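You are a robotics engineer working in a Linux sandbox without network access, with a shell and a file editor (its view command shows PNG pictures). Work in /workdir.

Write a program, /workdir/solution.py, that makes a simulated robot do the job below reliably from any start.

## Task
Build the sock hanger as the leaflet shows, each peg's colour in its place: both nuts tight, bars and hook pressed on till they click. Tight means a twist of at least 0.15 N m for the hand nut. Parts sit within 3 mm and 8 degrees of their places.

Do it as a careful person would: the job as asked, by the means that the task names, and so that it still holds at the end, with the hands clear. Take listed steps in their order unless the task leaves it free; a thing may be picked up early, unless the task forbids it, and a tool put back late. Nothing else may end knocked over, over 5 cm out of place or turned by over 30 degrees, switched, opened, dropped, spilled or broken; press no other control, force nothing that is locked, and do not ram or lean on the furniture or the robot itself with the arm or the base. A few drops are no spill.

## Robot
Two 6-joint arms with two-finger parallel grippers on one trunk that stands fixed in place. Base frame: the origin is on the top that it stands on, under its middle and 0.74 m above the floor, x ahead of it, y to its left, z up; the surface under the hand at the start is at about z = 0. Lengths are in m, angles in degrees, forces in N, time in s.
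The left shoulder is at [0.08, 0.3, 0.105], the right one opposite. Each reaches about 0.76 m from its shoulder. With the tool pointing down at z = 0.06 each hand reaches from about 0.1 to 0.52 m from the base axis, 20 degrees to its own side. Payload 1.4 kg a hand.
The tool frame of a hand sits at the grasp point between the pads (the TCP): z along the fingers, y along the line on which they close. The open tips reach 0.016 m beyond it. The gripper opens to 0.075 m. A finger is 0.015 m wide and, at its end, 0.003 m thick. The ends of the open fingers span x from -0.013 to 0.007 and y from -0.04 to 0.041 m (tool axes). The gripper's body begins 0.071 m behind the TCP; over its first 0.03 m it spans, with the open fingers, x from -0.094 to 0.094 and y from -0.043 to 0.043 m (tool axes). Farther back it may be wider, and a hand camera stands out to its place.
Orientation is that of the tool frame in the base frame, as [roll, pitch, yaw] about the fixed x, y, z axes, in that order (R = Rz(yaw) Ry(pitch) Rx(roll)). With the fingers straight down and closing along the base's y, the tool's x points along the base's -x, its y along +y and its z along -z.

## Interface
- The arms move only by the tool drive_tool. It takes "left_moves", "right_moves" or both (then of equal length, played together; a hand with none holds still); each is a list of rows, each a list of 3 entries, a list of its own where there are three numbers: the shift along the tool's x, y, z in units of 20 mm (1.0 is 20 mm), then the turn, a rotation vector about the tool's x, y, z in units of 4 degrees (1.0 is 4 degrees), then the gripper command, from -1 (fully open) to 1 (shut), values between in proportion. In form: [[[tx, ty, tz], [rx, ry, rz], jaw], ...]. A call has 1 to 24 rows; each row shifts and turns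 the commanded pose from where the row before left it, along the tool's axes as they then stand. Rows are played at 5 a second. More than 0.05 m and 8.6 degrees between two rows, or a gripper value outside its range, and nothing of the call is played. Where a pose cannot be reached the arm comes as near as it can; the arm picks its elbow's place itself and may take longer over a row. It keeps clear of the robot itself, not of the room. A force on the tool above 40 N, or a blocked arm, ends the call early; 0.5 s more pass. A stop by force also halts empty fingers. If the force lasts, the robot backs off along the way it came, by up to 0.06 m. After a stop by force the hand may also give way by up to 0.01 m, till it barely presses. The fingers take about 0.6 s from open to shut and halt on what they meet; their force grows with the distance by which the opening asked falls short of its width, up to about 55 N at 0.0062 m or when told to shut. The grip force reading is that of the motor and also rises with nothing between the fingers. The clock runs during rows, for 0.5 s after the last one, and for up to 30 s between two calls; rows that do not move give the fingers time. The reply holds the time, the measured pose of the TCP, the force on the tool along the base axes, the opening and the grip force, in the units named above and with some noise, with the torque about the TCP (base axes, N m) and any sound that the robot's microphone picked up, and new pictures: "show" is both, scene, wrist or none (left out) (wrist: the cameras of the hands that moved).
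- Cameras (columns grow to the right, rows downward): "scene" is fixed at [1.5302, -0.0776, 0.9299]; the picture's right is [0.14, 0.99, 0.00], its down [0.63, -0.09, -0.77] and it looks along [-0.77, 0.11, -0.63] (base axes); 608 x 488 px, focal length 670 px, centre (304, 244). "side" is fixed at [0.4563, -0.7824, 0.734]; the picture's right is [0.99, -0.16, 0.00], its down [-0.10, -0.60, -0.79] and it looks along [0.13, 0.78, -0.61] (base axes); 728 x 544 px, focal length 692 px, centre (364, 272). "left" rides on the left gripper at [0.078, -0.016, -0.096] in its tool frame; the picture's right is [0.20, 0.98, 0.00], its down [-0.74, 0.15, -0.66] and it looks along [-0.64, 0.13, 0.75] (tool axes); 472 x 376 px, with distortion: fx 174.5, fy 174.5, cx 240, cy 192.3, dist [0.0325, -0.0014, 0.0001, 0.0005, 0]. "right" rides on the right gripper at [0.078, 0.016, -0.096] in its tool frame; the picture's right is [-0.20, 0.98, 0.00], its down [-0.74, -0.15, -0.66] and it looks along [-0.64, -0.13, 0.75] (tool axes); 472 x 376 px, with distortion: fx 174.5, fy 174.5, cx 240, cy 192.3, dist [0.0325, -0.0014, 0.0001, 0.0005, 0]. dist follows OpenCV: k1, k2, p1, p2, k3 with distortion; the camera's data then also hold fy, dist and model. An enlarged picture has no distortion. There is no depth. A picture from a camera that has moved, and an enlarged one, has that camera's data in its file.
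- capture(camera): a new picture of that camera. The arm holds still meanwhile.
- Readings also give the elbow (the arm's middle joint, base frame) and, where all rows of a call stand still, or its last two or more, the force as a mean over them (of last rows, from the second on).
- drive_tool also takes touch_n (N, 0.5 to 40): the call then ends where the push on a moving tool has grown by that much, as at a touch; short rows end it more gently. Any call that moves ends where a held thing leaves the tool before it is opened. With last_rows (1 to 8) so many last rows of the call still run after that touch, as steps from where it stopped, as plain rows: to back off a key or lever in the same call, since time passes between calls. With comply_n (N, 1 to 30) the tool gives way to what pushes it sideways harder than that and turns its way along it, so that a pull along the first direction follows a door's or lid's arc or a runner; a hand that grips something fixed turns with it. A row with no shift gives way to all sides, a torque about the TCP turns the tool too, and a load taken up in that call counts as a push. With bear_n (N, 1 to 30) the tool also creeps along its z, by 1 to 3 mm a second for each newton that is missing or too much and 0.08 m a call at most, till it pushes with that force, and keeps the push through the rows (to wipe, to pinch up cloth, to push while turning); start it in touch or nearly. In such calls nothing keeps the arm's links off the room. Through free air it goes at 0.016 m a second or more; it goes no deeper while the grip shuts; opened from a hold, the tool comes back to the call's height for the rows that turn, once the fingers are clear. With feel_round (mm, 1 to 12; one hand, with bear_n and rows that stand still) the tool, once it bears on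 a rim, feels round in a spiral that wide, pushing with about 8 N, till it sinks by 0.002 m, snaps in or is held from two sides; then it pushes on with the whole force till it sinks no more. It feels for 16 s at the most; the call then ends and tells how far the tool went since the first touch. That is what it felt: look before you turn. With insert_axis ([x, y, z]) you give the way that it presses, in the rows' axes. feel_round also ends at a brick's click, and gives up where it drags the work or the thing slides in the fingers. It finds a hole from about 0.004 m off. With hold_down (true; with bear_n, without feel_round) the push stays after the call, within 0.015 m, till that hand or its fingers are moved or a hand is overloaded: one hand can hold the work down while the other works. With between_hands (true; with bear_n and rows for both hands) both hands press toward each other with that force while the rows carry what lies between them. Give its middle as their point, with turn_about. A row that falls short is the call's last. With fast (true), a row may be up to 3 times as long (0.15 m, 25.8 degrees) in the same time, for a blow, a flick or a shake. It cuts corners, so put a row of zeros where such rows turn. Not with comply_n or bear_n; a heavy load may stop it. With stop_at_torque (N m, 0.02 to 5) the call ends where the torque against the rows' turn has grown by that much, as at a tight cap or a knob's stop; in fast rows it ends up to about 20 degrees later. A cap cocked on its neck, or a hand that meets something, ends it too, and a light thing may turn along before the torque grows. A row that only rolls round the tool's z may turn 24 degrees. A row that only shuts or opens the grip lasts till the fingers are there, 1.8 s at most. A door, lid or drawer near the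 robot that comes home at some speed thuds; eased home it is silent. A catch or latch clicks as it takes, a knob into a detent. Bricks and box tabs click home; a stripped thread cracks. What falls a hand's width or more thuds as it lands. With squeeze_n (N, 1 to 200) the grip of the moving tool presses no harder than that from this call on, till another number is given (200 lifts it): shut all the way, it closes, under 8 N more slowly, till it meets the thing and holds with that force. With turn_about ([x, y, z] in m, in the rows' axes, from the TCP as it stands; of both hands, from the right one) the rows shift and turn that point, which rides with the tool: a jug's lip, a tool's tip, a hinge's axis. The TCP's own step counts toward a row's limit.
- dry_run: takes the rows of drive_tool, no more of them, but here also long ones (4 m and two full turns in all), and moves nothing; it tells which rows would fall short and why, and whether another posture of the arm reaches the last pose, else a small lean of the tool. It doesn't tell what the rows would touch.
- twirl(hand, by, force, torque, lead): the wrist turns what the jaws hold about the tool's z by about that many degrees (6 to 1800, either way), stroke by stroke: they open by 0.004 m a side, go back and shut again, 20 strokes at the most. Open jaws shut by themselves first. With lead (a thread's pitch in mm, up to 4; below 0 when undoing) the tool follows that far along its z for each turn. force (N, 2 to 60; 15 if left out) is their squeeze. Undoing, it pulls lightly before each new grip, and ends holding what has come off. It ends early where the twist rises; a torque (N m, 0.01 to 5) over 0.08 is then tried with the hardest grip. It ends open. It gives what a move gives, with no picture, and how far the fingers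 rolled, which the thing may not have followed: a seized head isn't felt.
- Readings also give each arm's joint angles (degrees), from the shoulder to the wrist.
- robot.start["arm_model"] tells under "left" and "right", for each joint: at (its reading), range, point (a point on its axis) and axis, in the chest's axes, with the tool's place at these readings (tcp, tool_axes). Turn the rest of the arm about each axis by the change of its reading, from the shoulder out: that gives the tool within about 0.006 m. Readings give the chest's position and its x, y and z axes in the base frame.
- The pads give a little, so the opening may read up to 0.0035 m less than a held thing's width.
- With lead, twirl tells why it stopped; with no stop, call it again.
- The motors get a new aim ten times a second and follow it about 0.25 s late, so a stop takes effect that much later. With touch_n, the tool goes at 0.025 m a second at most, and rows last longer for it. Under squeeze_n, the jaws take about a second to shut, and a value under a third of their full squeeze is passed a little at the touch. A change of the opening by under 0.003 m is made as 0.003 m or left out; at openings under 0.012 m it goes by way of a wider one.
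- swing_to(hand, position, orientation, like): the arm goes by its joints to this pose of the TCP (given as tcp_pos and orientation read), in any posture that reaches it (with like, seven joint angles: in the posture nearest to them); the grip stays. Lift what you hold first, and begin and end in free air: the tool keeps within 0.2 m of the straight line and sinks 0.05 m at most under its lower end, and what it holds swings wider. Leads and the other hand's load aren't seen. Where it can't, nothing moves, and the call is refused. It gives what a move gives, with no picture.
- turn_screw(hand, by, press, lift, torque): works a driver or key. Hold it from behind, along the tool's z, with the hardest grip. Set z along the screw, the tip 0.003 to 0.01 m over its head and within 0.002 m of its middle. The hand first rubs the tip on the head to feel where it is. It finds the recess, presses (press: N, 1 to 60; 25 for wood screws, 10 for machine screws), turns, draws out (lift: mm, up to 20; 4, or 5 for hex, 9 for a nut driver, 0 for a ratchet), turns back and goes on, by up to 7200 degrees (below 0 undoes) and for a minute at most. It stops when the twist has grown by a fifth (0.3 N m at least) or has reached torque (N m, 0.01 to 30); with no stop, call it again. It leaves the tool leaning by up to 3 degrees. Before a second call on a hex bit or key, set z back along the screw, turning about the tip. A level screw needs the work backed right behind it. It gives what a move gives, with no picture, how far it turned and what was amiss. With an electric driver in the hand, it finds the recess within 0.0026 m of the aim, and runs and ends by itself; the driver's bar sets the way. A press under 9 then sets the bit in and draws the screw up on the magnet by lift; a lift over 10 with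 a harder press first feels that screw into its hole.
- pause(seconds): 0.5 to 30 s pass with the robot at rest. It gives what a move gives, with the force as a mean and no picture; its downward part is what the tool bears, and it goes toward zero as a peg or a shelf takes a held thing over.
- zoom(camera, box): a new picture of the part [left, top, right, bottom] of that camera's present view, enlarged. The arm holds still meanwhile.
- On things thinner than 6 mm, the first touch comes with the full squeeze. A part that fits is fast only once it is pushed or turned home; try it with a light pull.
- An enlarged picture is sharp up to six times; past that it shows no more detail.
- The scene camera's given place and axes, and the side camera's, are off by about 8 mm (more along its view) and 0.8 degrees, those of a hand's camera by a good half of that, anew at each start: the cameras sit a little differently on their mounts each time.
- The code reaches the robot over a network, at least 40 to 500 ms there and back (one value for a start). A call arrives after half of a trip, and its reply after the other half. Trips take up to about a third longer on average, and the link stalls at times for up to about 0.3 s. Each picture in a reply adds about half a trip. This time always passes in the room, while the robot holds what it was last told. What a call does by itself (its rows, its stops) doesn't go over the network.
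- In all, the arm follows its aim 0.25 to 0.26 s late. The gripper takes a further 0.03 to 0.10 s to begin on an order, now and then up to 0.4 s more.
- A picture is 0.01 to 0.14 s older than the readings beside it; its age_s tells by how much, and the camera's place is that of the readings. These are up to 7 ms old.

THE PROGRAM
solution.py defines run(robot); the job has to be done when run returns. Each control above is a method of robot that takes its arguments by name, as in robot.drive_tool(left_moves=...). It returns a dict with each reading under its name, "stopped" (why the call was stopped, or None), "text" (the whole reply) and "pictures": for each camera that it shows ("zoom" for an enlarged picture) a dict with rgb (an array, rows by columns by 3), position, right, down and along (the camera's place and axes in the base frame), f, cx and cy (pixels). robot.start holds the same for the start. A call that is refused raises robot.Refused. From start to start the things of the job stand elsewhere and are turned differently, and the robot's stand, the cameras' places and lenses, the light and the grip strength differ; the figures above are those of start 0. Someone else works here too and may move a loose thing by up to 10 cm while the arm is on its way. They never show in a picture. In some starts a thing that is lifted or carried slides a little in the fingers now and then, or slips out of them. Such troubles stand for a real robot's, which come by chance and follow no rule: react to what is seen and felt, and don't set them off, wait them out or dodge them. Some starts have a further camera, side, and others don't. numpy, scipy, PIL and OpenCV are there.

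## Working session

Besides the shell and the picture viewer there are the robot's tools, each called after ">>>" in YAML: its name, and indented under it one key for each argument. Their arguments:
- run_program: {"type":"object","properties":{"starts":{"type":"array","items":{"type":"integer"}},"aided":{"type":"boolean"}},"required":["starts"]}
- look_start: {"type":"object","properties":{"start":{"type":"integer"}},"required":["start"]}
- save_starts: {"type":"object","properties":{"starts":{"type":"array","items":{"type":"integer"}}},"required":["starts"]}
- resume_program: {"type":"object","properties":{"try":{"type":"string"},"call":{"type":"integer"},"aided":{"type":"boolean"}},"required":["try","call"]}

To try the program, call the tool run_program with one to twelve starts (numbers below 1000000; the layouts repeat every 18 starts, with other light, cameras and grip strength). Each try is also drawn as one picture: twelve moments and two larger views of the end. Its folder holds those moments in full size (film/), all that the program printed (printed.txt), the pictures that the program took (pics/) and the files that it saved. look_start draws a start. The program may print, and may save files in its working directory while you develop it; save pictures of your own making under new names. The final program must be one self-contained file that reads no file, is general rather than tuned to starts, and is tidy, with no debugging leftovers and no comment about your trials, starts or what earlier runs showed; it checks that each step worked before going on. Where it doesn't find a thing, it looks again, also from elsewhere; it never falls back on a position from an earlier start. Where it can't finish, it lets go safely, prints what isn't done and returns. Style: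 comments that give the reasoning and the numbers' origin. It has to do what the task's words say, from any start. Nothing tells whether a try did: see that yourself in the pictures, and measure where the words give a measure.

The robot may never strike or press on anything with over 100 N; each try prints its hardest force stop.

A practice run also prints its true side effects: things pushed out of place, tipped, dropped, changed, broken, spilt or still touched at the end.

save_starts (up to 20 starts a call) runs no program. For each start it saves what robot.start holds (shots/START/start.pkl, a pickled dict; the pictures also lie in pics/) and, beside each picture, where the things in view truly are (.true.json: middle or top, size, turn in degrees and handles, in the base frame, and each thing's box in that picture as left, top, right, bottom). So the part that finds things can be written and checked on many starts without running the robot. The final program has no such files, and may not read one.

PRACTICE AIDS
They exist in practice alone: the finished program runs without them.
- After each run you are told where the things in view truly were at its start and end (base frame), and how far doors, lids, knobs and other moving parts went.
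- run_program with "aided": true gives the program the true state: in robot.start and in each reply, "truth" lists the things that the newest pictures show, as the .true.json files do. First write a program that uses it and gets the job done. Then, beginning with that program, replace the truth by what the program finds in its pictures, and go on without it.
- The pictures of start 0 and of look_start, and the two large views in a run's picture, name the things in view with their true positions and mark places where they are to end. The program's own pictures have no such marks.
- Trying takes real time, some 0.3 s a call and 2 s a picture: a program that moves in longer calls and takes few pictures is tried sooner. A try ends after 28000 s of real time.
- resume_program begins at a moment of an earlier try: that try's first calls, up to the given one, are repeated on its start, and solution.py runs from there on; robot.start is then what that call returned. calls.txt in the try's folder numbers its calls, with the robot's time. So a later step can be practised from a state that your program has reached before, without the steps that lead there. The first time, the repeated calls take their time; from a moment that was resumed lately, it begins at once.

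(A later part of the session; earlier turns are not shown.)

View /workdir/view/m60.png

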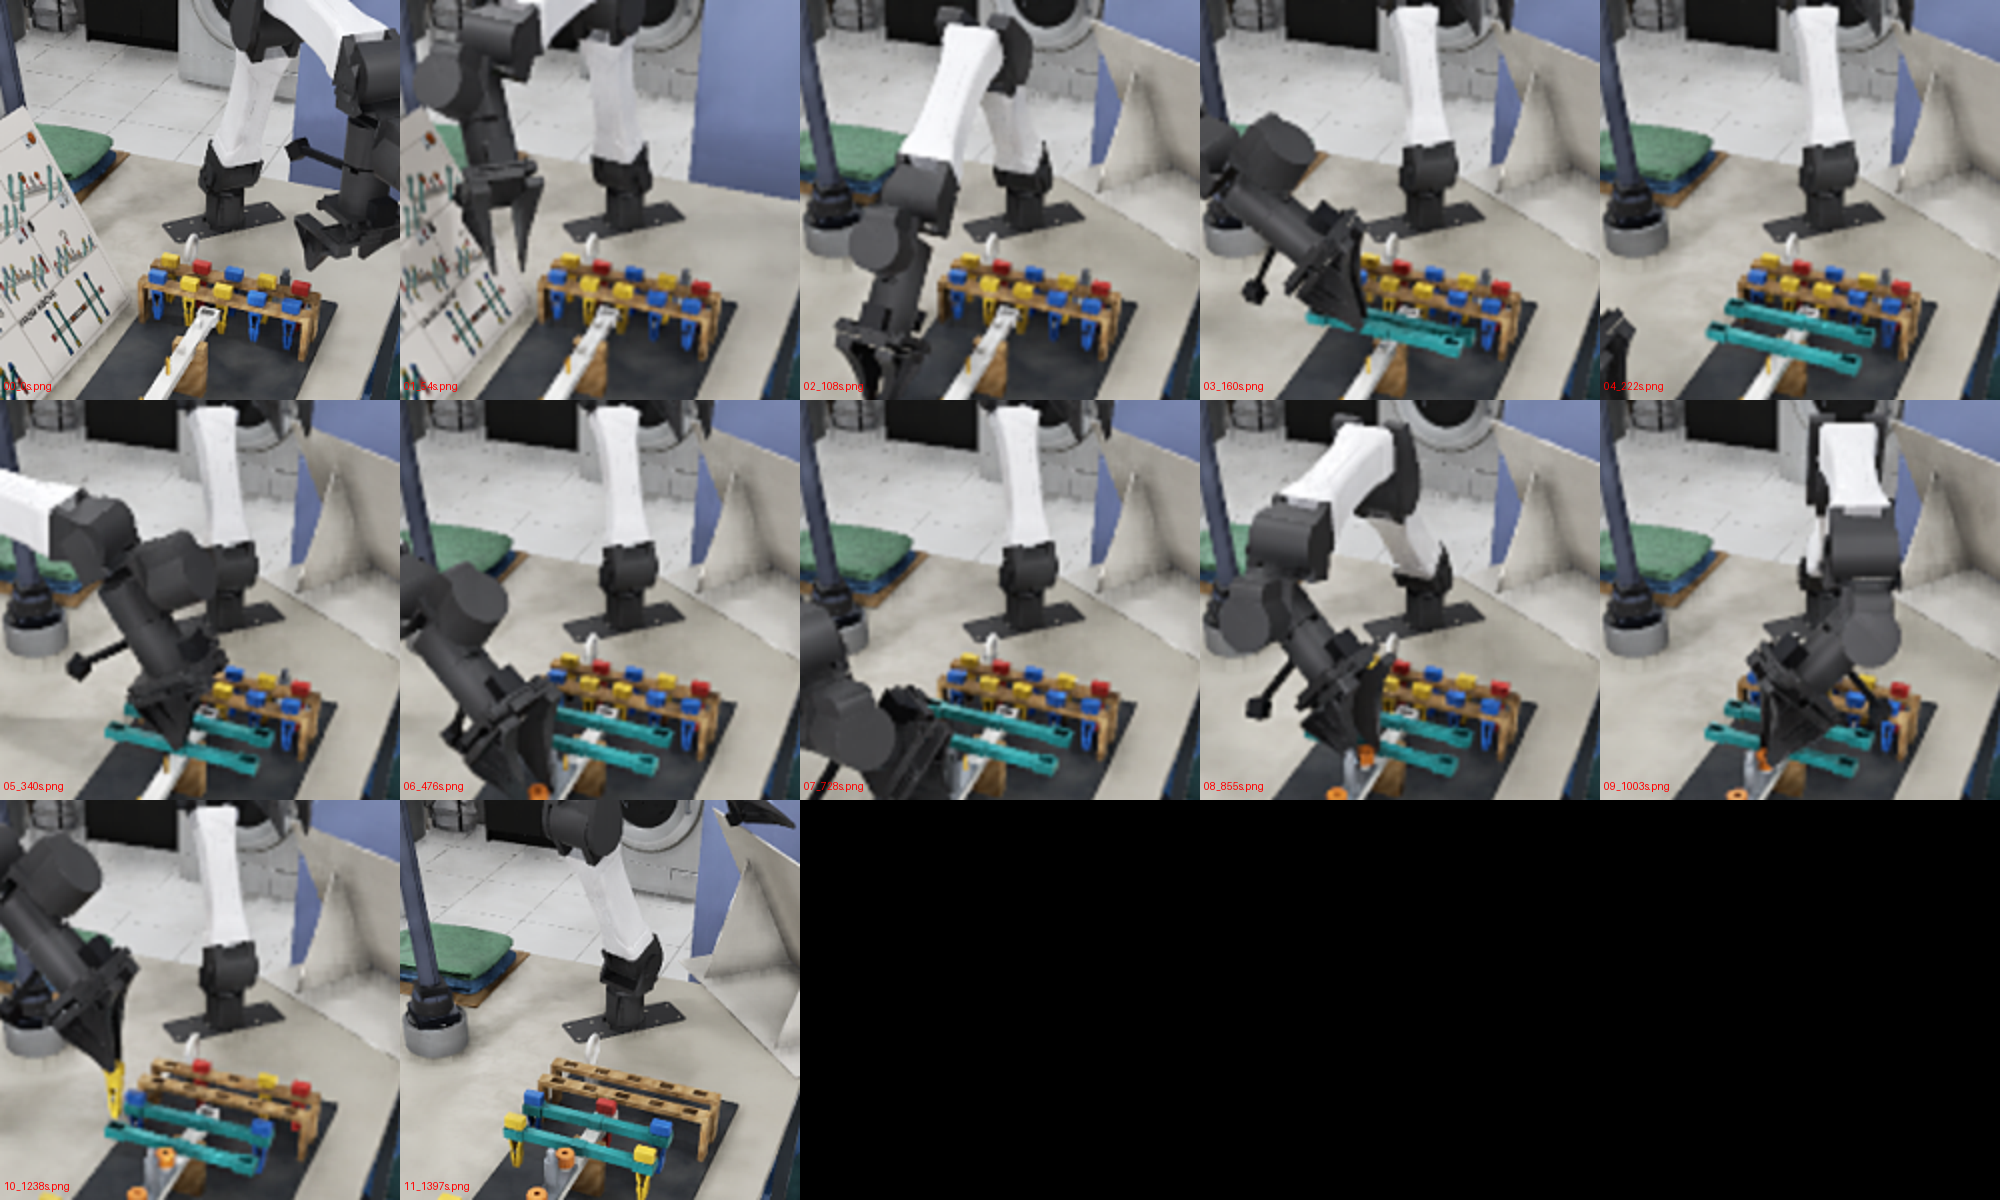

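```bash
cd /workdir; for s in 041_start{4,6,7,12,15,16} 038_start{2,11}; do echo == $s; awk '/checkpoint red/{f=1} f' runs/$s/trace.txt | grep leaflet | cut -c1-170 | head -9;  done; grep -n "leaflet\|LEAFLET" src/50_things.py; sed -n 1,60p src/30_vision.py | head -5
```

```text
== 041_start4
[951 1408s] plan leaflet 2.2 36 [('left', [-736.0, 197.0, -0.0], (71, 68), 97), ('left', [-68.0, -158.0, 0.0], (71, 11), 50)]
[956 1416s] fit 330 0.88/1046 left:5.0,1.0 cam:1.2,0.0 cam:0.8,0.0 leaflet:2.2,0.1(0.87/425) cpu0.2
[956 1416s] leaflet [-737.53  197.99    0.     -0.01   -0.01   56.96]
[962 1423s] fit 331 0.86/345 leaflet:8.3,1.9(0.86/345) cpu0.1
[962 1423s] leaflet [-734.99  200.71   28.28   -0.72   -1.02   56.27]
[967 1439s] fit 332 0.92/359 leaflet:9.1,2.0(0.92/359) cpu0.1
[967 1439s] leaflet [ -77.55 -167.5    64.2    -0.45   -0.63   -0.39]
[975 1448s] fit 333 0.90/1775 left:2.6,0.4 cam:0.3,0.0 cam:1.8,0.0 leaflet:3.6,0.2(0.94/405) cpu0.4
[975 1448s] leaflet [ -77.   -169.49    0.     -0.     -0.     -0.73]
== 041_start6
[980 1477s] plan leaflet 2.4 44 [('left', [-739.0, 184.0, 0.0], (71, 67), 99), ('left', [-61.0, -170.0, 0.0], (71, 11), 43)]
[985 1485s] fit 283 0.81/679 BAD[0.8, 0.9, 0.29] left:7.5,1.6 cam:1.4,0.0 cam:1.9,0.0 leaflet:1.9,0.0(0.77/363) cpu0.1
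[989 1488s] fit 284 0.84/680 x5 left:7.0,1.2 cam:1.4,0.0 cam:1.8,0.0 leaflet:1.8,0.0(0.82/363) cpu0.6
[989 1488s] leaflet [-735.    188.28    0.     -0.01   -0.01   55.61]
[996 1497s] fit 285 0.88/306 leaflet:9.5,1.9(0.88/306) cpu0.1
[996 1497s] leaflet [-729.06  188.72   28.09   -0.87   -1.62   55.97]
[1001 1513s] fit 286 0.96/389 leaflet:15.5,2.5(0.96/389) cpu0.1
[1001 1513s] leaflet [ -72.59 -171.5    58.39    0.1     0.43    0.63]
[1009 1522s] fit 287 0.94/1949 left:3.7,0.7 cam:0.1,0.0 cam:2.1,0.0 leaflet:1.6,0.3(0.97/435) cpu0.4
== 041_start7
[1025 1325s] plan leaflet 2.3 42 [('left', [-724.0, 193.0, -1.0], (74, 66), 99), ('left', [-64.0, -163.0, -0.0], (74, 8), 54)]
[1030 1332s] fit 359 0.84/685 left:5.0,1.2 cam:2.2,0.0 cam:1.3,0.0 leaflet:2.1,0.0(0.86/373) cpu0.1
[1030 1332s] leaflet [-726.32  196.06    0.     -0.01   -0.01   56.55]
[1036 1338s] fit 360 0.90/349 leaflet:8.6,1.5(0.90/349) cpu0.1
[1036 1338s] leaflet [-717.88  202.95   31.16   -0.32   -1.56   56.13]
[1041 1354s] fit 361 0.93/393 leaflet:6.3,2.0(0.93/393) cpu0.1
[1041 1354s] leaflet [ -64.75 -162.15   64.94    0.54   -0.1    -1.27]
[1049 1362s] fit 362 0.90/1911 left:3.6,0.6 cam:0.4,0.0 cam:0.5,0.0 leaflet:4.2,0.6(0.93/430) cpu0.4
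[1049 1362s] leaflet [ -70.65 -168.39    0.      0.      0.     -2.55]
== 041_start12
[937 1304s] plan leaflet 2.6 50 [('left', [-738.0, 197.0, -0.0], (74, 66), 100), ('left', [-52.0, -173.0, 0.0], (74, 12), 43)]
[942 1311s] fit 280 0.86/671 left:6.4,1.2 cam:1.6,0.0 cam:1.1,0.0 leaflet:1.1,0.0(0.84/394) cpu0.1
[942 1311s] leaflet [-748.22  191.63    0.     -0.01   -0.01   55.91]
[948 1317s] fit 281 0.84/334 leaflet:9.4,1.6(0.84/334) cpu0.1
[948 1317s] leaflet [-738.07  196.     29.49   -0.71   -1.74   55.35]
[953 1333s] fit 282 0.93/427 leaflet:11.9,1.8(0.93/427) cpu0.1
[953 1333s] leaflet [ -66.12 -164.22   65.67    0.2     0.38    2.99]
[961 1341s] fit 283 0.93/1858 left:3.5,0.5 cam:0.9,0.0 cam:2.1,0.0 leaflet:4.1,0.4(0.93/462) cpu0.3
[961 1341s] leaflet [ -58.14 -168.82    0.      0.     -0.      1.71]
== 041_start15
[961 1433s] plan leaflet 2.2 34 [('left', [-739.0, 202.0, -0.0], (71, 67), 97), ('left', [-85.0, -168.0, 0.0], (71, 13), 48)]
[966 1441s] fit 386 0.92/676 left:2.9,0.5 cam:0.7,0.0 cam:1.6,0.0 leaflet:0.9,0.0(0.85/344) cpu0.2
[966 1441s] leaflet [-690.44  155.77    0.     -0.01   -0.01   56.05]
[972 1448s] fit 387 0.91/282 leaflet:6.9,1.1(0.91/282) cpu0.1
[972 1448s] leaflet [-686.4   157.9    31.33   -0.17   -0.82   55.84]
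[977 1463s] fit 388 0.88/375 leaflet:7.4,1.4(0.88/375) cpu0.1
[977 1463s] leaflet [ -41.31 -214.92   67.25   -0.1    -0.56    2.33]
[985 1473s] fit 389 0.93/1946 left:2.1,0.4 cam:0.9,0.0 cam:1.6,0.0 leaflet:2.8,0.0(0.91/435) cpu0.5
[985 1473s] leaflet [ -38.46 -218.66    0.      0.     -0.01    1.15]
== 041_start16
[921 1268s] plan leaflet 5.5 63 [('left', [-727.0, 200.0, -0.0], (74, 66), 99), ('left', [-62.0, -180.0, 0.0], (74, 14), 35)]
[926 1275s] fit 367 0.77/754 left:4.8,0.9 cam:1.9,0.0 cam:2.8,0.0 leaflet:1.8,0.3(0.82/356) cpu0.1
[926 1275s] leaflet [-731.74  204.88    0.     -0.01   -0.01   56.17]
[933 1281s] fit 368 0.93/297 leaflet:10.3,2.7(0.93/297) cpu0.1
[933 1281s] leaflet [-725.89  206.36   26.65   -1.71   -1.44   55.47]
[938 1301s] fit 369 0.89/337 leaflet:11.9,3.5(0.89/337) cpu0.1
[938 1301s] leaflet [ -80.79 -182.28   57.29    0.34    1.31    4.16]
[946 1309s] fit 370 0.83/2048 left:3.2,0.4 cam:1.3,0.0 cam:3.2,0.0 leaflet:1.1,0.0(0.80/393) cpu0.4
[946 1309s] leaflet [ -69.78 -183.14    0.     -0.     -0.      4.14]
== 038_start2
[830 1225s] plan leaflet 2.7 12 [('left', [-750.0, 196.0, -0.0], (74, 66)), ('left', [-76.0, -174.0, -0.0], (74, 16))]
[834 1229s] fit 269 0.88/812 left:3.6,0.7 cam:0.7,0.0 cam:2.2,0.0 leaflet:4.6,0.1(0.85/437) cpu0.1
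[834 1229s] leaflet [-740.9   208.95    0.     -0.01   -0.01   56.12]
[839 1235s] fit 270 0.88/369 leaflet:4.6,1.0(0.88/369) cpu0.1
[839 1235s] leaflet [-739.03  215.66   28.18   -0.15   -0.78   54.85]
[844 1263s] fit 271 0.84/338 leaflet:6.4,1.0(0.84/338) cpu0.1
[844 1263s] leaflet [ -81.86 -183.57   57.97   -0.38   -0.07    6.24]
[852 1272s] fit 272 0.94/1781 left:1.8,0.6 cam:0.8,0.1 cam:0.9,0.0 leaflet:2.6,0.1(0.93/386) cpu0.3
[852 1272s] leaflet [ -82.84 -186.24    0.     -0.      0.      6.32]
== 038_start11
[890 1350s] plan leaflet 2.0 8 [('left', [-735.0, 198.0, -1.0], (66, 71)), ('left', [-60.0, -161.0, -0.0], (66, 5))]
[895 1357s] fit 269 0.92/727 left:3.1,0.6 cam:1.4,0.0 cam:1.1,0.0 leaflet:9.5,0.3(0.90/370) cpu0.1
[895 1357s] leaflet [-724.19  210.66    0.     -0.01   -0.01   55.31]
[901 1364s] fit 270 0.87/303 leaflet:8.2,1.0(0.87/303) cpu0.1
[901 1364s] leaflet [-721.89  216.36   31.73    0.18   -0.45   54.88]
[905 1378s] fit 271 0.90/404 leaflet:15.5,2.0(0.90/404) cpu0.1
[905 1378s] leaflet [ -62.96 -163.94   60.19   -0.06   -0.9    -8.69]
[913 1387s] fit 272 0.94/1915 left:1.3,0.2 cam:0.1,0.0 cam:1.2,0.0 leaflet:2.3,0.1(0.94/429) cpu0.3
[913 1387s] leaflet [ -60.84 -168.14    0.     -0.     -0.     -9.85]
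81:# The leaflet's frame lies under the middle of its front edge, with y to the reader.
82:LEAFLET_WIDTH, LEAFLET_SLOPE, LEAFLET_DEPTH, BOARD = 423, 301, 191, 3
83:LEAFLET_BOARD = pose(rot_x(30 * DEG), (0, 0, 4 * MM))
86:def leaflet_shape():
87:    board = box(about(0, LEAFLET_WIDTH), (-BOARD, 0), (0, LEAFLET_SLOPE), 'paper')
88:    return Shape([Solid(*np.split(apply(LEAFLET_BOARD, board.corners), 2), 'paper', lines='outline'),
89:                  box(about(0, 420), (-LEAFLET_DEPTH, -3), (0, 4), 'paper', lines='outline'),
94:          'post': post_shape(), 'hook': hook_shape(), 'leaflet': leaflet_shape(),
96:SKINS = {name: shape.skin(0.03 if name == 'leaflet' else 0.008) for name, shape in SHAPES.items() if name != 'tray'}

# ---------------------------------------------------------------- fitting shapes to pictures

class Frame:
    """A pose that is known only so well (cov), perhaps riding on another frame."""
```

```bash
cd /workdir; cat src/30_vision.py; cat src/50_things.py
```

```text
# ---------------------------------------------------------------- fitting shapes to pictures

class Frame:
    """A pose that is known only so well (cov), perhaps riding on another frame."""

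    def __init__(self, T, cov=None, parent=None, shape=None, name=''):
        self.T, self.cov, self.parent, self.shape, self.name = T, cov, parent, shape, name

    def world(self):
        return self.T if self.parent is None else self.parent.world() @ self.T

    def chain(self):
        return [self] + (self.parent.chain() if self.parent else [])


ROOM = Frame(np.eye(4))


def colour_features(rgb):
    """Log brightness and two chroma values; shading changes only the first."""
    rgb = np.asarray(rgb, np.float32) + 14  # the offset keeps the grain of dark areas small
    total = rgb.sum(-1)
    return np.stack([0.5 * np.log(total), 2.2 * (rgb[..., 0] - rgb[..., 2]) / total,
                     1.3 * (2 * rgb[..., 1] - rgb[..., 0] - rgb[..., 2]) / total], -1)


PAINT_FEATURES = colour_features(list(PAINT.values()))


def camera_pose(picture):
    axes = np.array([picture['right'], picture['down'], picture['along']], float).T
    return pose(Rotation.from_matrix(axes).as_matrix(), picture['position'])


class View:
    """A picture without distortion, and the frame of the camera that took it."""

    def __init__(self, picture, eye):
        self.rgb, self.eye = np.asarray(picture['rgb']), eye
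        self.f, self.centre = picture['f'], np.array([picture['cx'], picture['cy']]) - 0.5
        self.size = np.array(self.rgb.shape[1::-1])
        self.blurred, self.shades = {}, []

    def features(self, blur):
        if blur not in self.blurred:
            self.blurred[blur] = colour_features(cv2.GaussianBlur(self.rgb.astype(np.float32), (0, 0), blur))
        return self.blurred[blur]

    def pixels(self, points):
        local = apply(inv(self.eye.world()), points)
        return self.centre + self.f * local[..., :2] / np.maximum(local[..., 2:], 1e-3)

    def rays(self, pixels):
        flat = (np.asarray(pixels, float) - self.centre) / self.f
        return unit(np.concatenate([flat, np.ones_like(flat[..., :1])], -1)) @ self.eye.world()[:3, :3].T

    def shows(self, body):
        """Whether the ball round a body reaches into the picture."""
        x, y, z = apply(inv(self.eye.world()) @ body.world(), body.shape.middle)
        low, high = -self.centre / self.f, (self.size - self.centre) / self.f
        inside = np.r_[(x, y) - low * z, high * z - (x, y)] / np.hypot(1, np.r_[low, high])
        return min(inside.min(), z) > -body.shape.radius

    def on_level(self, pixels, height):
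        rays, origin = self.rays(pixels), self.eye.world()[:3, 3]
        return origin + rays * (height - origin[2]) / rays[..., 2:]


def first_hits(bodies, origin, rays, own=None, skip=None):
    distance, paint = np.full(len(rays), np.inf), np.full(len(rays), -1)
    for body in bodies:
        T = body.world()
        start = (origin - T[:3, 3]) @ T[:3, :3]
        to_middle = T[:3, :3] @ (body.shape.middle - start)
        beside = to_middle @ to_middle - np.maximum(rays @ to_middle, 0) ** 2
        near = np.nonzero(beside < body.shape.radius ** 2)[0]
        if len(near):
            d, p = body.shape.cast(start, rays[near] @ T[:3, :3], skip[near] if body is own else None)
            paint[near], distance[near] = np.where(d < distance[near], p, paint[near]), np.minimum(d, distance[near])
    return distance, paint


class Outline:
    """Points along those edges of a body that a view should show, with the colour step
    that is to be expected across each."""

    def __init__(self, view, body, scene, spacing):
        self.view, self.body = view, body
        shape, to_body = body.shape, inv(body.world()) @ view.eye.world()
        eye, to_cam = to_body[:3, 3], inv(to_body)
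        sight = (shape.a + shape.b) / 2 - eye
        front1, front2 = np.sum(shape.n1 * sight, 1) < 0, np.sum(shape.n2 * sight, 1) < 0
        edges = np.nonzero(shape.drawn & ((front1 != front2) | (front1 & shape.sharp)))[0]
        a, b = apply(to_cam, shape.a[edges]), apply(to_cam, shape.b[edges])

        # Cut the edges to the field of view, then space the points evenly in the picture.
        low, high = (4 - view.centre) / view.f, (view.size - 5 - view.centre) / view.f
        walls = np.array([[1, 0, -low[0]], [-1, 0, high[0]], [0, 1, -low[1]], [0, -1, high[1]], [0, 0, 1]]).T
        room_a, room_b = (p @ walls - [0, 0, 0, 0, 0.015] for p in (a, b))
        cut = room_a / np.where(room_a == room_b, 1e-12, room_a - room_b)
        t0, t1 = np.where(room_a < 0, cut, 0).max(1), np.where(room_b < 0, cut, 1).min(1)
        keep = (t0 < t1) & ~((room_a < 0) & (room_b < 0)).any(1)
        edges, a, b, t0, t1 = edges[keep], a[keep], b[keep], t0[keep], t1[keep]
        a, b = a + t0[:, None] * (b - a), a + t1[:, None] * (b - a)
        length = view.f * np.linalg.norm(a[:, :2] / a[:, 2:] - b[:, :2] / b[:, 2:], axis=1)
        count = np.floor(length / spacing + (edges * 0.618) % 1).astype(int)
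        which = np.repeat(np.arange(len(edges)), count)
        s = (np.arange(len(which)) - np.repeat(np.cumsum(count) - count, count) + 0.5) / count[which]
        s = s * a[which, 2] / (s * a[which, 2] + (1 - s) * b[which, 2])
        edge, t = edges[which], t0[which] + s * (t1 - t0)[which]

        # A rounded edge shows where the line of sight grazes it; a crease shows at its crest.
        run = shape.b[edge] - shape.a[edge]
        core = shape.a[edge] + t[:, None] * run
        crest = unit(shape.n1[edge] + shape.n2[edge])
        out = unit(np.cross(run, core - eye))
        out *= np.where(np.sum(out * crest, 1) < 0, -1, 1)[:, None]
        rim = (front1 != front2)[edge]
        bulge = np.where(rim[:, None], out, crest)
        local = core + shape.r[edge, None] * bulge
        sight = (local - eye) @ body.world()[:3, :3].T
        distance = np.linalg.norm(sight, axis=1)
        behind, paint = first_hits(scene, view.eye.world()[:3, 3], unit(sight), body, shape.owner[edge])
        own = shape.paints[shape.owner[edge]]
        slack = 0.8 * MM + 1.5 * shape.r[edge]
        seen = (behind > distance - slack) & ~((behind < distance + slack) & (paint == own))

        # Shading can reverse a small step in brightness, but hardly a large one, nor one in hue.
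        step = np.where((rim & (paint >= 0))[:, None], PAINT_FEATURES[paint] - PAINT_FEATURES[own], 0)
        step[:, 1:] = np.where((rim & (paint < 0))[:, None], -PAINT_FEATURES[own, 1:], step[:, 1:])
        hued = np.linalg.norm(step[:, 1:], axis=1) > 0.3
        step[:, 0] *= np.where(hued, 0.2, np.abs(step[:, 0]) > 0.3)
        step[~hued, 1:] = 0
        self.step = unit(step)[seen]
        self.plain = (rim & (paint != own))[seen]
        self.local, self.edge, self.t, self.bulge = local[seen], edge[seen], t[seen], bulge[seen]
        normal = (out @ to_cam[:3, :3].T)[seen]
        self.normal = unit(normal[:, :2])
        self.start = view.pixels(apply(body.world(), self.local))

    def offsets(self):
        """How far each point lies outside the place where it was drawn (pixels)."""
        return np.sum((self.view.pixels(apply(self.body.world(), self.local)) - self.start) * self.normal, 1)

    def gradient(self):
        """The change of the offsets as the points move along the base axes."""
        eye = self.view.eye.world()
        cam = apply(inv(eye) @ self.body.world(), self.local)
        rate = np.c_[self.normal, -np.sum(self.normal * cam[:, :2], 1) / cam[:, 2]] * self.view.f / cam[:, 2:]
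        return rate @ eye[:3, :3].T

    def jacobian(self, free):
        points, rate = apply(self.body.world(), self.local), self.gradient()
        out = np.zeros((len(points), 6 * len(free)))
        for i, frame in enumerate(free):
            sign = (frame in self.body.chain()) - (frame in self.view.eye.chain())
            if sign:
                T = frame.world()
                out[:, 6 * i:6 * i + 6] = sign * np.c_[rate @ T[:3, :3], np.cross(points - T[:3, 3], rate) @ T[:3, :3]]
        return out

    def profile(self, steps, pitch, blur):
        """How much the picture looks like each point's edge, at `steps` places to either side."""
        along = np.arange(-steps - 1, steps + 2) * pitch
        total = 0
        for aside in (-1.5, 0.0, 1.5):
            at = (self.start + aside * pitch * self.normal[:, ::-1] * (1, -1))[:, None] + along[:, None] * self.normal[:, None]
            total = total + cv2.remap(self.view.features(blur), at.astype(np.float32), None, cv2.INTER_LINEAR,
                                      borderMode=cv2.BORDER_REPLICATE)
        slope = (total[:, 2:] - total[:, :-2]) * (blur + 0.7) / (6 * pitch)
        size = np.linalg.norm(slope, axis=2)
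        agree = np.einsum('nsk,nk->ns', slope, self.step)
        known = self.step.any(1)[:, None]
        return np.where(known, np.clip(agree, 0, None) * 0.6 + 0.4 * size * (agree > 0), 0.6 * size)


def edge_score(strength):
    return strength / (strength + 0.04)  # a slope of 0.04 is a faint edge, some four times the grain


def edge_peaks(strength, pitch, most=4):
    """Places (pixels) and strengths of the best few edges in each profile."""
    mid, before, after = strength[:, 1:-1], strength[:, :-2], strength[:, 2:]
    peak = np.where((mid > before) & (mid >= after) & (mid > 0.012), mid, 0)
    best = np.argsort(-peak, 1)[:, :most]
    mid, before, after, peak = (np.take_along_axis(v, best, 1) for v in (mid, before, after, peak))
    fine = 0.5 * (before - after) / np.minimum(before - 2 * mid + after, -1e-9)
    return (best + 1 - strength.shape[1] // 2 + np.clip(fine, -0.5, 0.5)) * pitch, peak


class Fit:
    """Moves the free frames, within their uncertainty, till the bodies' edges lie on edges
    in the views. `scene` is all that can hide them or lie behind them."""

    NOISE = 1.2  # pixels; more than an edge's scatter, since neighbouring points err alike

    def __init__(self, views, bodies, scene, free):
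        self.views, self.bodies, self.scene, self.free = views, bodies, scene, free
        self.priors = [frame.T.copy() for frame in free]
        self.prior_cov = np.zeros((6 * len(free),) * 2)
        for i, frame in enumerate(free):
            self.prior_cov[6 * i:6 * i + 6, 6 * i:6 * i + 6] = frame.cov
        self.prior_info = np.linalg.inv(self.prior_cov)
        self.cov, self.outlines, self.matched = self.prior_cov, [], {}
        self.random = np.random.default_rng(0)

    def draw(self, spacing):
        drawn = []
        for view in self.views:
            scene = [body for body in self.scene + view.shades if view.shows(body)]
            drawn += [Outline(view, body, scene, spacing) for body in self.bodies if body in scene]
        self.outlines = [o for o in drawn if len(o.local)]
        return bool(self.outlines)

    def strayed(self):
        return np.concatenate([pose_step(prior, frame.T) for prior, frame in zip(self.priors, self.free)])

    def move(self, step):
        for i, frame in enumerate(self.free):
            frame.T = step_pose(frame.T, step[6 * i:6 * i + 6])

    def jacobian(self):
        return np.concatenate([o.jacobian(self.free) for o in self.outlines])

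    def search(self, scale):
        """Tries many poses at random and closes in on the best; this gets past wrong edges
        that would trap the refinement. Returns how widely it looked (pixels)."""
        if not self.draw(9):
            return 0.0
        J, cov = self.jacobian(), self.prior_cov * scale ** 2
        width = float(np.clip(3 * np.percentile(np.sqrt(np.sum(J @ cov * J, 1)), 80), 4, 90))
        pitch = max(1.0, width / 24)
        steps = int(width / pitch) + 2
        strength = np.concatenate([o.profile(steps, pitch, round(max(1.0, 0.7 * pitch), 1)) for o in self.outlines])
        some = self.random.permutation(len(J))[:500]
        J, score = (J[some] / pitch).astype(np.float32), edge_score(strength[some]).astype(np.float32)
        score -= score.mean(1, keepdims=True)
        score[:, [0, -1]] = 0
        mean, strayed, rows = np.zeros(len(cov)), self.strayed(), np.arange(len(J)) * score.shape[1]
        for soften in (3.0, 2.2, 1.6, 1.2, 0.9, 0.6, 0.4):
            soft = cv2.GaussianBlur(score, (2 * int(3 * soften) + 3, 1), soften).ravel()
            trials = mean + self.random.standard_normal((1200, len(cov))) @ np.linalg.cholesky(cov).T
            at = np.clip(trials.astype(np.float32) @ J.T + steps + 0.5, 0, 2 * steps).astype(np.int32)
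            far = np.sum((trials + strayed) @ self.prior_info * (trials + strayed), 1)
            best = trials[np.argsort(0.1 * far - soft[at + rows].sum(1))[:40]]
            mean, cov = best[:15].mean(0), 1.2 * np.cov(best.T) + 0.08 * cov
        self.move(mean)
        return width

    def refine(self, widths):
        """Least squares on the nearest likely edges, with an ever narrower idea of near."""
        self.matched = {}
        if not self.draw(6):
            return
        steps = int(2.5 * widths[0]) + 2
        place, strength = edge_peaks(np.concatenate([o.profile(steps, 1.0, 0.9) for o in self.outlines]), 1.0)
        merit = edge_score(strength) * np.sqrt(strength / np.maximum(strength[:, :1], 1e-9))
        rows = np.arange(len(place))
        for width in widths:
            J = self.jacobian()
            miss = place - np.concatenate([o.offsets() for o in self.outlines])[:, None]
            likely = merit * np.exp(-0.5 * (miss / width) ** 2)
            pick = likely.argmax(1)
            miss, weight = miss[rows, pick], likely[rows, pick] / self.NOISE ** 2
            self.cov = np.linalg.inv(J.T * weight @ J + self.prior_info)
            self.move(self.cov @ (J.T @ (weight * miss) - self.prior_info @ self.strayed()))
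        found = np.split((np.abs(miss) < 1.5) & (strength[rows, pick] > 0.02),
                         np.cumsum([len(o.local) for o in self.outlines])[:-1])
        self.matched = {(o.view, o.body): hit[o.plain] for o, hit in zip(self.outlines, found)}

    def solve(self, tries=1):
        """Further tries start from poses drawn at random, and the one that finds most edges counts."""
        results = []
        for attempt in range(tries):
            if attempt:
                self.undo()
                self.move(np.linalg.cholesky(self.prior_cov) @ self.random.standard_normal(len(self.prior_cov)))
            scale = 1.0
            while self.search(scale) > 14 and scale > 0.05:
                scale *= 0.35
            self.refine((4, 3, 2.5, 2))
            self.refine((2, 1.5, 1.2, 1, 1))
            results.append((self.rating(), [frame.T for frame in self.free], self.cov, self.matched))
        _, Ts, self.cov, self.matched = best_of(results)
        for frame, T in zip(self.free, Ts):
            frame.T = T
        return self

    def support(self, body=None, view=None):
        """Which share of the expected outline was found, and how many points that is of."""
        hits = [hit for (v, b), hit in self.matched.items() if body in (None, b) and view in (None, v)]
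        hits = np.concatenate(hits) if hits else np.zeros(0)
        return (float(hits.mean()) if len(hits) else 0.0), len(hits)

    def rating(self):
        support, count = self.support()
        return support * count / (count + 15)

    def shows(self, body=None, least=0.4, view=None):
        """Whether enough of an outline was found; the fewer its points, the less they tell against it."""
        support, count = self.support(body, view)
        return support > least - 1 / math.sqrt(count + 1)

    def agrees(self):
        """A right fit finds 0.6 to 0.9 of the outlines in each view, and a wrong one 0.45 at most."""
        return all(self.shows(least=0.55, view=view) for view in self.views)

    def cov_of(self, frame):
        i = 6 * self.free.index(frame)
        return self.cov[i:i + 6, i:i + 6]

    def undo(self):
        for frame, prior in zip(self.free, self.priors):
            frame.T = prior.copy()



# ---------------------------------------------------------------- the things and the hand

# All sizes are in mm, measured on enlarged pictures. In the frames of the tray (the mat with
# its wooden holders) and of the spine, x runs along the spine, from the racks to the rails.
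SPINE_TOP, MAT_TOP, RACK_TOP, RAIL_TOP = 88, 8, 76, 20
TENONS, STUD, SPINE_EYE, BAR_EYE, BEAM = (80, 135), 38, 170.1, 81.8, 14
TENON_HEIGHT, STUD_HEIGHT, PLATE, COLUMN_TOP, POST_TOP = 10, 24, 7, 46, 59
PEG_LENGTH, PEG_HEAD, NUT_HEIGHT = 58, 15, 22
RACK_ROWS, RACK_PITCH = (-228, -272), 46
COLOURS = ('blue', 'yellow', 'red')  # the pegs go by these names


def eye(x, y, z, wall, paint):
    return [box(x, (y[0], y[0] + wall), z, paint, 0.7), box(x, (y[1] - wall, y[1]), z, paint, 0.7),
            box((x[0], x[0] + wall), y, z, paint, 0.7), box((x[1] - wall, x[1]), y, z, paint, 0.7)]


def hole(x, z, radius):
    return rod((x, 0, z - 0.1), (x, 0, z + 0.02), radius, 'hole', lines='outline')


def tray_shape():
    solids = [box(about(0, 740), about(0, 255), (-3, MAT_TOP), 'mat', 3.5),
              box((-600, 470), (-450, 190), (-5, 0), 'table', lines='none')]
    for side in (-1, 1):
        block = about(side * 107.5, 16.2)
        solids += [box(block, about(0, 40.2), (MAT_TOP, SPINE_TOP - BEAM), 'wood', 0.5),
                   box(block, (10.35, 20.1), (71, 84), 'wood', 0.5), box(block, (-20.1, -10.35), (71, 84), 'wood', 0.5),
                   box((211.7, 358), about(side * 45, 10.6), (MAT_TOP, RAIL_TOP), 'wood', 0.5)]
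        solids += [box(about(x, 20), (side * 118, side * 109.8), (MAT_TOP, 74), 'wood', 0.5) for x in RACK_ROWS]
    return Shape(solids + [box(about(x, 20.2), about(0, 236), (68, RACK_TOP), 'wood', 0.5) for x in RACK_ROWS])


def spine_shape():
    solids = [box(about(0, 323), about(0, 20.6), (-BEAM, 0), 'white', 1.9)]
    for side in (-1, 1):
        solids += eye(about(side * SPINE_EYE, 19.4), about(0, 25.4), (-BEAM, 0), 3.7, 'white')
        x = side * STUD
        solids += [rod((x, 0, 0), (x, 0, 22.2), 2.9, 'brass'), rod((x, 0, 22.2), (x, 0, STUD_HEIGHT), 2.9, 'brass', 2)]
        for x in side * np.array(TENONS):
            solids += [box(about(x, 8), about(0, 8), (-1, 8), 'white', lines='outline'),
                       taper(about(x, 8), about(0, 8), 8, about(x, 6.3), about(0, 6.3), TENON_HEIGHT, 'white')]
    return Shape(solids)


def bar_shape():
    solids = [box(about(0, 12.9), about(0, 140), (0, BEAM), 'teal', 1.6),
              box(about(0, 17), about(0, 16.3), (0, BEAM), 'teal', 0.7)]
    for side in (-1, 1):
        solids += eye(about(0, 19.7), about(side * BAR_EYE, 25.7), (0, BEAM), 4, 'teal')
    return Shape(solids)


def peg_shape(paint):
    widths = [(17.3, 0), (17.3, 16.7), (11.4, 34.8), (13.15, 42.2), (7.65, PEG_LENGTH)]
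    return Shape([box(about(0, 13.7), about(0, 23.6), (0, PEG_HEAD), paint, 1.8)] +
                 [taper(about(0, 10.3), about(0, w0), -z0, about(0, 10.3), about(0, w1), -z1, paint)
                  for (w0, z0), (w1, z1) in zip(widths, widths[1:])])


def nut_shape():
    return Shape([rod((0, 0, 0), (0, 0, 7), 7.1, 'steel'), rod((0, 0, 7), (0, 0, 21), 11, 'orange', sides=24),
                  rod((0, 0, 21), (0, 0, NUT_HEIGHT), 11, 'orange', 10.2, sides=24), hole(0, NUT_HEIGHT, 3)])


def post_shape():
    return Shape([box(about(0, 100), about(0, 22.2), (0, PLATE), 'grey', 0.5),
                  rod((0, 0, PLATE), (0, 0, COLUMN_TOP), 7.5, 'grey'), rod((0, 0, COLUMN_TOP), (0, 0, 57.5), 5, 'grey'),
                  rod((0, 0, 57.5), (0, 0, POST_TOP), 5, 'grey', 4.1), hole(-STUD, PLATE, 3.4), hole(STUD, PLATE, 3.4)])


def hook_shape():
    bend = [(19.2 * math.cos(a), 0, 58.4 + 19.2 * math.sin(a)) for a in np.linspace(239.5, -21, 11) * DEG]
    wire = [(0, 0, 20.5), (0, 0, 33.2)] + bend
    return Shape([rod((0, 0, 0), (0, 0, 20.5), 11, 'white')] +
                 [rod(a, b, 4, 'white', sides=12, lines='outline') for a, b in zip(wire, wire[1:])])


# The leaflet's frame lies under the middle of its front edge, with y to the reader.
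LEAFLET_WIDTH, LEAFLET_SLOPE, LEAFLET_DEPTH, BOARD = 423, 301, 191, 3
LEAFLET_BOARD = pose(rot_x(30 * DEG), (0, 0, 4 * MM))


def leaflet_shape():
    board = box(about(0, LEAFLET_WIDTH), (-BOARD, 0), (0, LEAFLET_SLOPE), 'paper')
    return Shape([Solid(*np.split(apply(LEAFLET_BOARD, board.corners), 2), 'paper', lines='outline'),
                  box(about(0, 420), (-LEAFLET_DEPTH, -3), (0, 4), 'paper', lines='outline'),
                  *(taper(about(x, 3), (-182, -4), 4, about(x, 3), about(-117, 3), 196, 'paper', 'none') for x in (-130, 130))])


SHAPES = {'tray': tray_shape(), 'spine': spine_shape(), 'bar': bar_shape(), 'nut': nut_shape(),
          'post': post_shape(), 'hook': hook_shape(), 'leaflet': leaflet_shape(),
          **{paint: peg_shape(paint) for paint in COLOURS}}
SKINS = {name: shape.skin(0.03 if name == 'leaflet' else 0.008) for name, shape in SHAPES.items() if name != 'tray'}

# Sections of a finger along the tool's z: z, both ends in x, inner and outer face from the pad.
FINGER = [(13, -5.2, 6, 0.1, 2.1), (11, -7.3, 6.4, 0.2, 2.4), (-3, -19.8, 6.4, 0.4, 4.6),
          (-17, -32.5, 6.6, 1.2, 7.7), (-31, -44.5, 6.5, 2, 13.9), (-45, -61.6, 7, 3.3, 19.6),
          (-58, -95, 5, 4, 28), (-69, -95, 5, 4, 28)]
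TIP, FULL_OPENING = 16, 75 * MM  # the tips touch things a little beyond where they are seen to end


def finger_shape(side):
    rings = [np.array(oblong((x0, x1), (side * y0, side * y1), z)) * MM for z, x0, x1, y0, y1 in FINGER]
    return Shape([Solid(a, b, 'black', lines='outline' if b[0, 2] > -50 * MM else 'none')
                  for a, b in zip(rings, rings[1:])])


def palm_shape(mount):
    """The gripper's body, and the camera on its stalk: a 20 mm cube just behind the lens."""
    cube = box(about(0, 21), about(0, 21), about(-15.5, 21), 'black').corners
    return Shape([box((-95, 7), about(0, 90), (-88, -67), 'black', lines='none'),
                  rod((-44, 0, -88), (-44, 0, -195), 28.2, 'black', lines='outline'),
                  rod((-20, 0, -116), apply(mount, cube.mean(0)) / MM, 6, 'clear', sides=4, lines='none'),
                  Solid(*np.split(apply(mount, cube), 2), 'clear', lines='none')])


FINGER_SHAPES = {side: finger_shape(side) for side in (-1, 1)}
FINGER_SKINS = {side: np.r_[FINGER_SHAPES[side].skin(11 * MM),
                            np.array([(x, side * y, TIP) for x in (-5, 6) for y in (0, 3)]) * MM] for side in (-1, 1)}

# The arm's three links and its foot as round bars, and the post between the arms.
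LINK_RADIUS = 0.046
LINK_SHAPES = [Shape([rod((0, 0, -30), (0, 0, length / MM + 30), LINK_RADIUS / MM, 'white', sides=8, lines='none')])
               for length in (UPPER_ARM, FOREARM, WRIST)]
FOOT_SHAPE = Shape([rod((0, 0, -105), (0, 0, 0), 42, 'black', sides=8, lines='none'),
                    box(about(0, 70.6), about(0, 200), (-105, -103), 'black', lines='outline'),
                    box(about(0, 76), about(0, 204), (-105, -35), 'clear', lines='none')])
TRUNK_SHAPE = Shape([rod((0, 0, z0), (0, 0, z1), r0, 'black', r1, sides=12, lines='none')
                     for z0, z1, r0, r1 in ((0, 50, 51, 51), (50, 115, 46, 27), (115, 900, 22, 22))])
```

```bash
cd /workdir; export OMP_NUM_THREADS=1; t(){ awk -F'[[ ]' -v a=$2 -v b=$3 '$2>=a && $2<=b' runs/041_start$1/trace.txt | grep -v "  read" | grep -v "  push" | cut -c1-${4:-200}; }; t 15 283 312 | grep -v "fit .*bar:.*cpu0.0"; echo; t 15 985 1040 | grep -v "\] fit "; echo; t 16 130 175 | grep -v "\] fit "; echo; t 4 36 75 | grep -v "\] fit "; t 4 626 668 | grep -v "\] fit ";  t 4 742 800 | grep -v "\] fit "
```

```text
[288 383s] fit 270 0.92/1864 tray:0.7,0.1(0.97/829) cpu0.4
[288 383s] tray [ 0.04 -0.69 -0.    0.   -0.   -0.06]
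[291 386s] fit 271 0.89/1038 right:1.3,0.2 cam:3.0,0.0 bar:0.6,0.8(0.94/268) spine:0.3,0.3(0.84/313) cpu0.2
[291 386s] bar [ 0.33  0.44 -0.28  0.43 -0.5   0.48] spine [ 0.07 -0.07 -0.04  0.35 -0.11  0.2 ]
[291 386s] press right bar (30, -90) 12.4 34.0 45
[293 389s] fit 272 0.70/529 right:1.0,0.2 spine:0.3,0.2(0.62/125) cpu0.2
[296 392s] TROUBLE the bar is not where it was
[298 392s] fit 273 0.93/1793 tray:0.1,0.0(0.96/853) cpu0.4
[298 392s] tray [ 0.04  0.14 -0.    0.    0.    0.02]
[300 392s] fit 274 0.91/64 nut:0.4,0.9(0.91/64) cpu0.1
[300 392s] fit 275 0.91/57 post:0.3,0.7(0.91/57) cpu0.0
[300 392s] fit 276 0.00/0 hook:1.1,0.1(0.00/0) cpu0.0
[300 392s] fit 277 0.88/48 nut:0.6,0.9(0.88/48) cpu0.0
[300 392s] strays []
[301 392s] fit 278 0.94/1079 cam:0.4,0.0 spine:0.1,0.1(0.94/141) cpu0.2
[302 392s] fit 279 0.86/1264 cam:1.1,0.0 spine:0.1,0.1(0.92/158) cpu0.2
[302 392s] locate bar 1.37 [-80.03  -0.37  88.03   0.35  -0.03   0.19]
[306 403s] fit 281 0.73/636 left:2.0,0.1 cpu0.2
[306 403s] locate bar 1.35 [-80.03  -0.37  88.03   0.35  -0.03   0.19]
[306 403s] press right bar (30, 90) 29.2 34.0 46
[309 412s] fit 283 0.67/520 right:1.5,0.3 spine:0.5,0.7(0.66/126) cpu0.2
[311 413s] fit 284 0.72/513 right:0.6,0.1 cpu0.1
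[312 414s]   grip [-0.91  0.65  1.12]

[985 1473s] leaflet [ -38.46 -218.66    0.      0.     -0.01    1.15]
[985 1473s] checkpoint back
[985 1473s] cpu 5
[985 1473s] plan hook 2.8 76 [('left', [-334.0, -85.0, 8.0], (47, 31), 145), ('left', [-1.0, -0.0, 140.0], (48, 30), 49)]
[986 1481s] EXTRA {'left hand out of reach, approached as far as the arm can': "row 21 (row 21: the arm would meet the robot's body; short by 0.018 m and 3.0 degrees)"}
[989 1483s] EXTRA {'left hand out of reach, approached as far as the arm can': "row 1 (row 1: the arm would meet the robot's body; short by 0.008 m and 1.0 degrees)"}
[990 1483s] TROUBLE the left arm would not move (it found no way there; nothing moved)
[995 1487s] tray [-0.07 -0.21 -0.    0.    0.01 -0.09]
[997 1487s] strays []
[999 1487s] locate hook 0.63 [-334.56  -84.49    8.15   -0.04    0.02  179.93]
[1002 1497s] locate hook 0.92 [-334.2   -84.44    7.9    -0.03    0.04    0.82]
[1002 1497s] plan hook 2.9 72 [('left', [-334.0, -84.0, 8.0], (50, 31), 146), ('left', [-1.0, -0.0, 140.0], (50, 30), 55)]
[1003 1507s] EXTRA {'left hand out of reach, approached as far as the arm can': "row 6 (row 6: the arm would meet the robot's body; short by 0.008 m and 2.0 degrees)"}
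[1006 1510s] EXTRA {'left hand out of reach, approached as far as the arm can': "row 1 (row 1: the arm would meet the robot's body; short by 0.01 m and 1.0 degrees)"}
[1007 1510s] TROUBLE the left arm would not move (it found no way there; nothing moved)
[1012 1514s] tray [ 0.1  -0.12 -0.    0.    0.   -0.04]
[1014 1514s] strays []
[1016 1514s] locate hook 0.7 [-334.79  -84.53    8.18    0.05   -0.02 -175.08]
[1019 1524s] locate hook 1.0 [-334.31  -84.6     8.16    0.05   -0.02 -174.55]
[1019 1524s] plan hook 7.1 1339 [('left', [-334.0, -85.0, 8.0], (35, -25), 136), ('left', [-340.0, -20.0, 8.0], (35, 90), 123), ('left', [-340.0, -20.0, 8.0], (50, -40), 126), ('left', [-1.0, 0.0, 140
[1024 1545s]   grip [ 0.16 -1.   -0.46]
[1035 1560s] hook [ 1.25  1.5  -0.   -0.    0.   -3.67] spine [-0.73  0.25  0.84  0.22 -0.32  0.58]
[1035 1560s] plan hook 2.6 32 [('left', [-338.0, -20.0, 8.0], (47, -44), 124), ('left', [-1.0, 0.0, 140.0], (47, 20), 52)]

[135 188s]   grip [-0.5  -0.61 -0.37]
[138 192s] STOPPED drive_tool stopped in row 5 (right hand): the held thing left the tool; the commanded pose is now the measured one
[138 192s] TROUBLE the bar slipped from the fingers
[143 195s] tray [-0.14 -0.03  0.    0.   -0.01 -0.05]
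[145 195s] strays []
[147 195s] locate bar 1.2 [313.81  -2.03  20.04   0.01   0.   171.55]
[150 199s] locate bar 1.2 [313.77  -2.07  20.04   0.01   0.   171.52]
[150 199s] plan bar 3.0 26 [('right', [314.0, -2.0, 20.0], (50, 81), 48), ('right', [81.0, -0.0, 91.0], (51, 90), 87)]
[156 206s]   grip [1.13 0.91 1.  ]
[164 212s]   over [-1.57 -1.51  4.37] aside [0. 0.] roll 0.8 crook 90
[167 214s]   peck 7 seen [ 0.88  1.13 -3.82] [-1.13  0.28 -0.62] base [-0.28  0.03 -0.78 -0.36  0.17  0.03]
[168 215s]   down [ 0.27 -0.47 -1.91  0.32 -0.27 -0.02] [-2.9 -0.8  0.7]
[172 217s] bar [-1.13 -0.7   1.42  0.83  4.84 -0.25] spine [0.6  0.07 0.17 1.04 0.09 0.06]
[172 217s] plan bar 6.6 24 [('right', [347.0, -0.0, 20.0], (56, 90), 39), ('right', [136.0, 0.0, 91.0], (57, 90), 85)]

[40 67s] leaflet [ -73.11 -164.63   30.59    0.16   -0.65   -0.41]
[40 67s] route cpu 2.3
[41 72s] STOPPED drive_tool stopped in row 6 (left hand): the held thing left the tool; the commanded pose is now the measured one
[41 72s] TROUBLE the leaflet slipped from the fingers
[46 76s] leaflet 0.9484978540772532
[46 76s] plan leaflet 1.9 10 [('left', [-71.0, -157.0, -0.0], (69, 12), 55), ('left', [-738.0, 195.0, -0.0], (69, 69), 89)]
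[50 81s] leaflet [ -70.92 -160.45    0.     -0.     -0.     -1.03]
[56 88s] leaflet [ -67.76 -158.68   31.51    0.33   -0.46   -0.91]
[61 102s] leaflet [-724.    203.29   54.5    -1.36   -1.77   55.65]
[69 111s] leaflet [-738.41  199.98    0.     -0.     -0.     56.87]
[69 111s] checkpoint parked
[69 111s] cpu 8
[69 111s] plan nut 0.8 173 [('left', [-30.0, 100.0, 8.0], (38, 11), 64), ('left', [0.0, -100.0, 8.0], (38, -1), 68)]
[626 1011s] tray [-0.03 -0.01 -0.    0.    0.01 -0.  ]
[629 1018s]   grip [-0.38  0.42 -0.1 ]
[631 1022s]   lift 0.018 [-3.9   1.74  3.96] [-1.6   2.28 -1.9 ] [ 4.2 -3.  -6.8]
[632 1024s]   lift 0.036 [-10.75  -1.52   7.03] [-1.87  5.03 -4.55] [  6.7  -2.3 -10.1]
[633 1027s] TROUBLE the blue sticks in its slot
[637 1030s] tray [-6.5  -1.74 -0.    0.    0.01  0.23]
[639 1030s] strays []
[641 1030s] locate blue 1.21 [-272.    0.   76.    0.    0.    0.]
[644 1036s] locate blue 1.22 [-272.    0.   76.    0.    0.    0.]
[644 1036s] plan blue 8.4 75 [('left', [-272.0, 0.0, 76.0], (74, -1), 140), ('left', [134.0, 82.0, 108.0], (72, 0), 36)]
[650 1043s] tray [-0.08 -0.2   0.    0.   -0.01 -0.03]
[651 1043s] TROUBLE the blue is not where it was
[655 1051s] tray [-0.02 -0.    0.    0.   -0.01  0.  ]
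[657 1051s] strays []
[659 1051s] locate blue 1.19 [-272.    0.   76.    0.    0.    0.]
[662 1057s] locate blue 1.25 [-272.    0.   76.    0.    0.    0.]
[662 1057s] plan blue 8.7 81 [('left', [-272.0, 0.0, 76.0], (74, -1), 139), ('left', [134.0, 82.0, 108.0], (72, 0), 36)]
[667 1065s]   grip [-0.46  0.24 -0.42]
[747 1166s]   grip [ 0.72  0.25 -0.6 ]
[749 1169s]   lift 0.018 [ 0.93 -0.24 15.45] [-0.16  0.08  0.22] [-0.2  0.6 -1.6]
[750 1171s] STOPPED drive_tool stopped in row 3 (left hand): the held thing left the tool; the commanded pose is now the measured one
[750 1171s] TROUBLE the blue slipped from the fingers
[755 1175s] tray [ 0.19 -0.12  0.    0.   -0.    0.02]
[757 1175s] strays []
[759 1175s] locate blue 1.19 [-228.   92.   76.    0.    0.    0.]
[762 1181s] locate blue 1.19 [-228.   92.   76.    0.    0.    0.]
[762 1181s] plan blue 3.1 256 [('left', [-228.0, 92.0, 76.0], (41, 89), 80), ('left', [-136.0, 82.0, 106.0], (41, 86), 47)]
[770 1191s]   grip [-0.92 -0.03 -1.26]
[772 1194s]   lift 0.018 [ 0.77  0.3  18.18] [-0.09 -0.02  0.03] [ 1.2  0.5 -1.7]
[773 1196s]   lift 0.036 [ 1.24 -0.02 37.44] [ 0.17 -0.1  -0.09] [ 2.2 -1.9 -0.1]
[781 1202s]   over [-0.36 -0.13  8.02] aside [0. 0.] roll 0.1 crook 47
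[784 1204s]   peck 7 seen [  0.45  -2.36 -10.59] [0.45 0.5  0.29] base [ 0.05  0.07  0.17 -0.01 -0.13 -0.03]
[785 1207s]   down [-0.44  1.57 19.78  1.11 -0.55 -0.28] [ 2.7 -1.3  5.1]
[789 1209s] blue [ 0.27  0.22 -0.38  0.03  2.89  0.56] spine [-0.84  1.33  1.64 -6.53 -0.03  0.05]
[789 1209s] checkpoint blue
[789 1209s] cpu 27
[789 1209s] plan yellow 6.8 252 [('left', [-272.0, 46.0, 76.0], (77, -1), 139), ('left', [81.0, 85.0, 100.0], (80, -3), 69)]
[794 1219s]   grip [ 0.72  0.12 -0.13]
[796 1222s]   lift 0.018 [-0.13 -0.37 19.88] [-0.01 -0.22  0.36] [ 1.4 -0.8 -2.7]
[797 1223s]   lift 0.036 [ 0.3   0.09 37.16] [ 0.09 -0.3   0.46] [ 1.8  0.5 -1.9]
```

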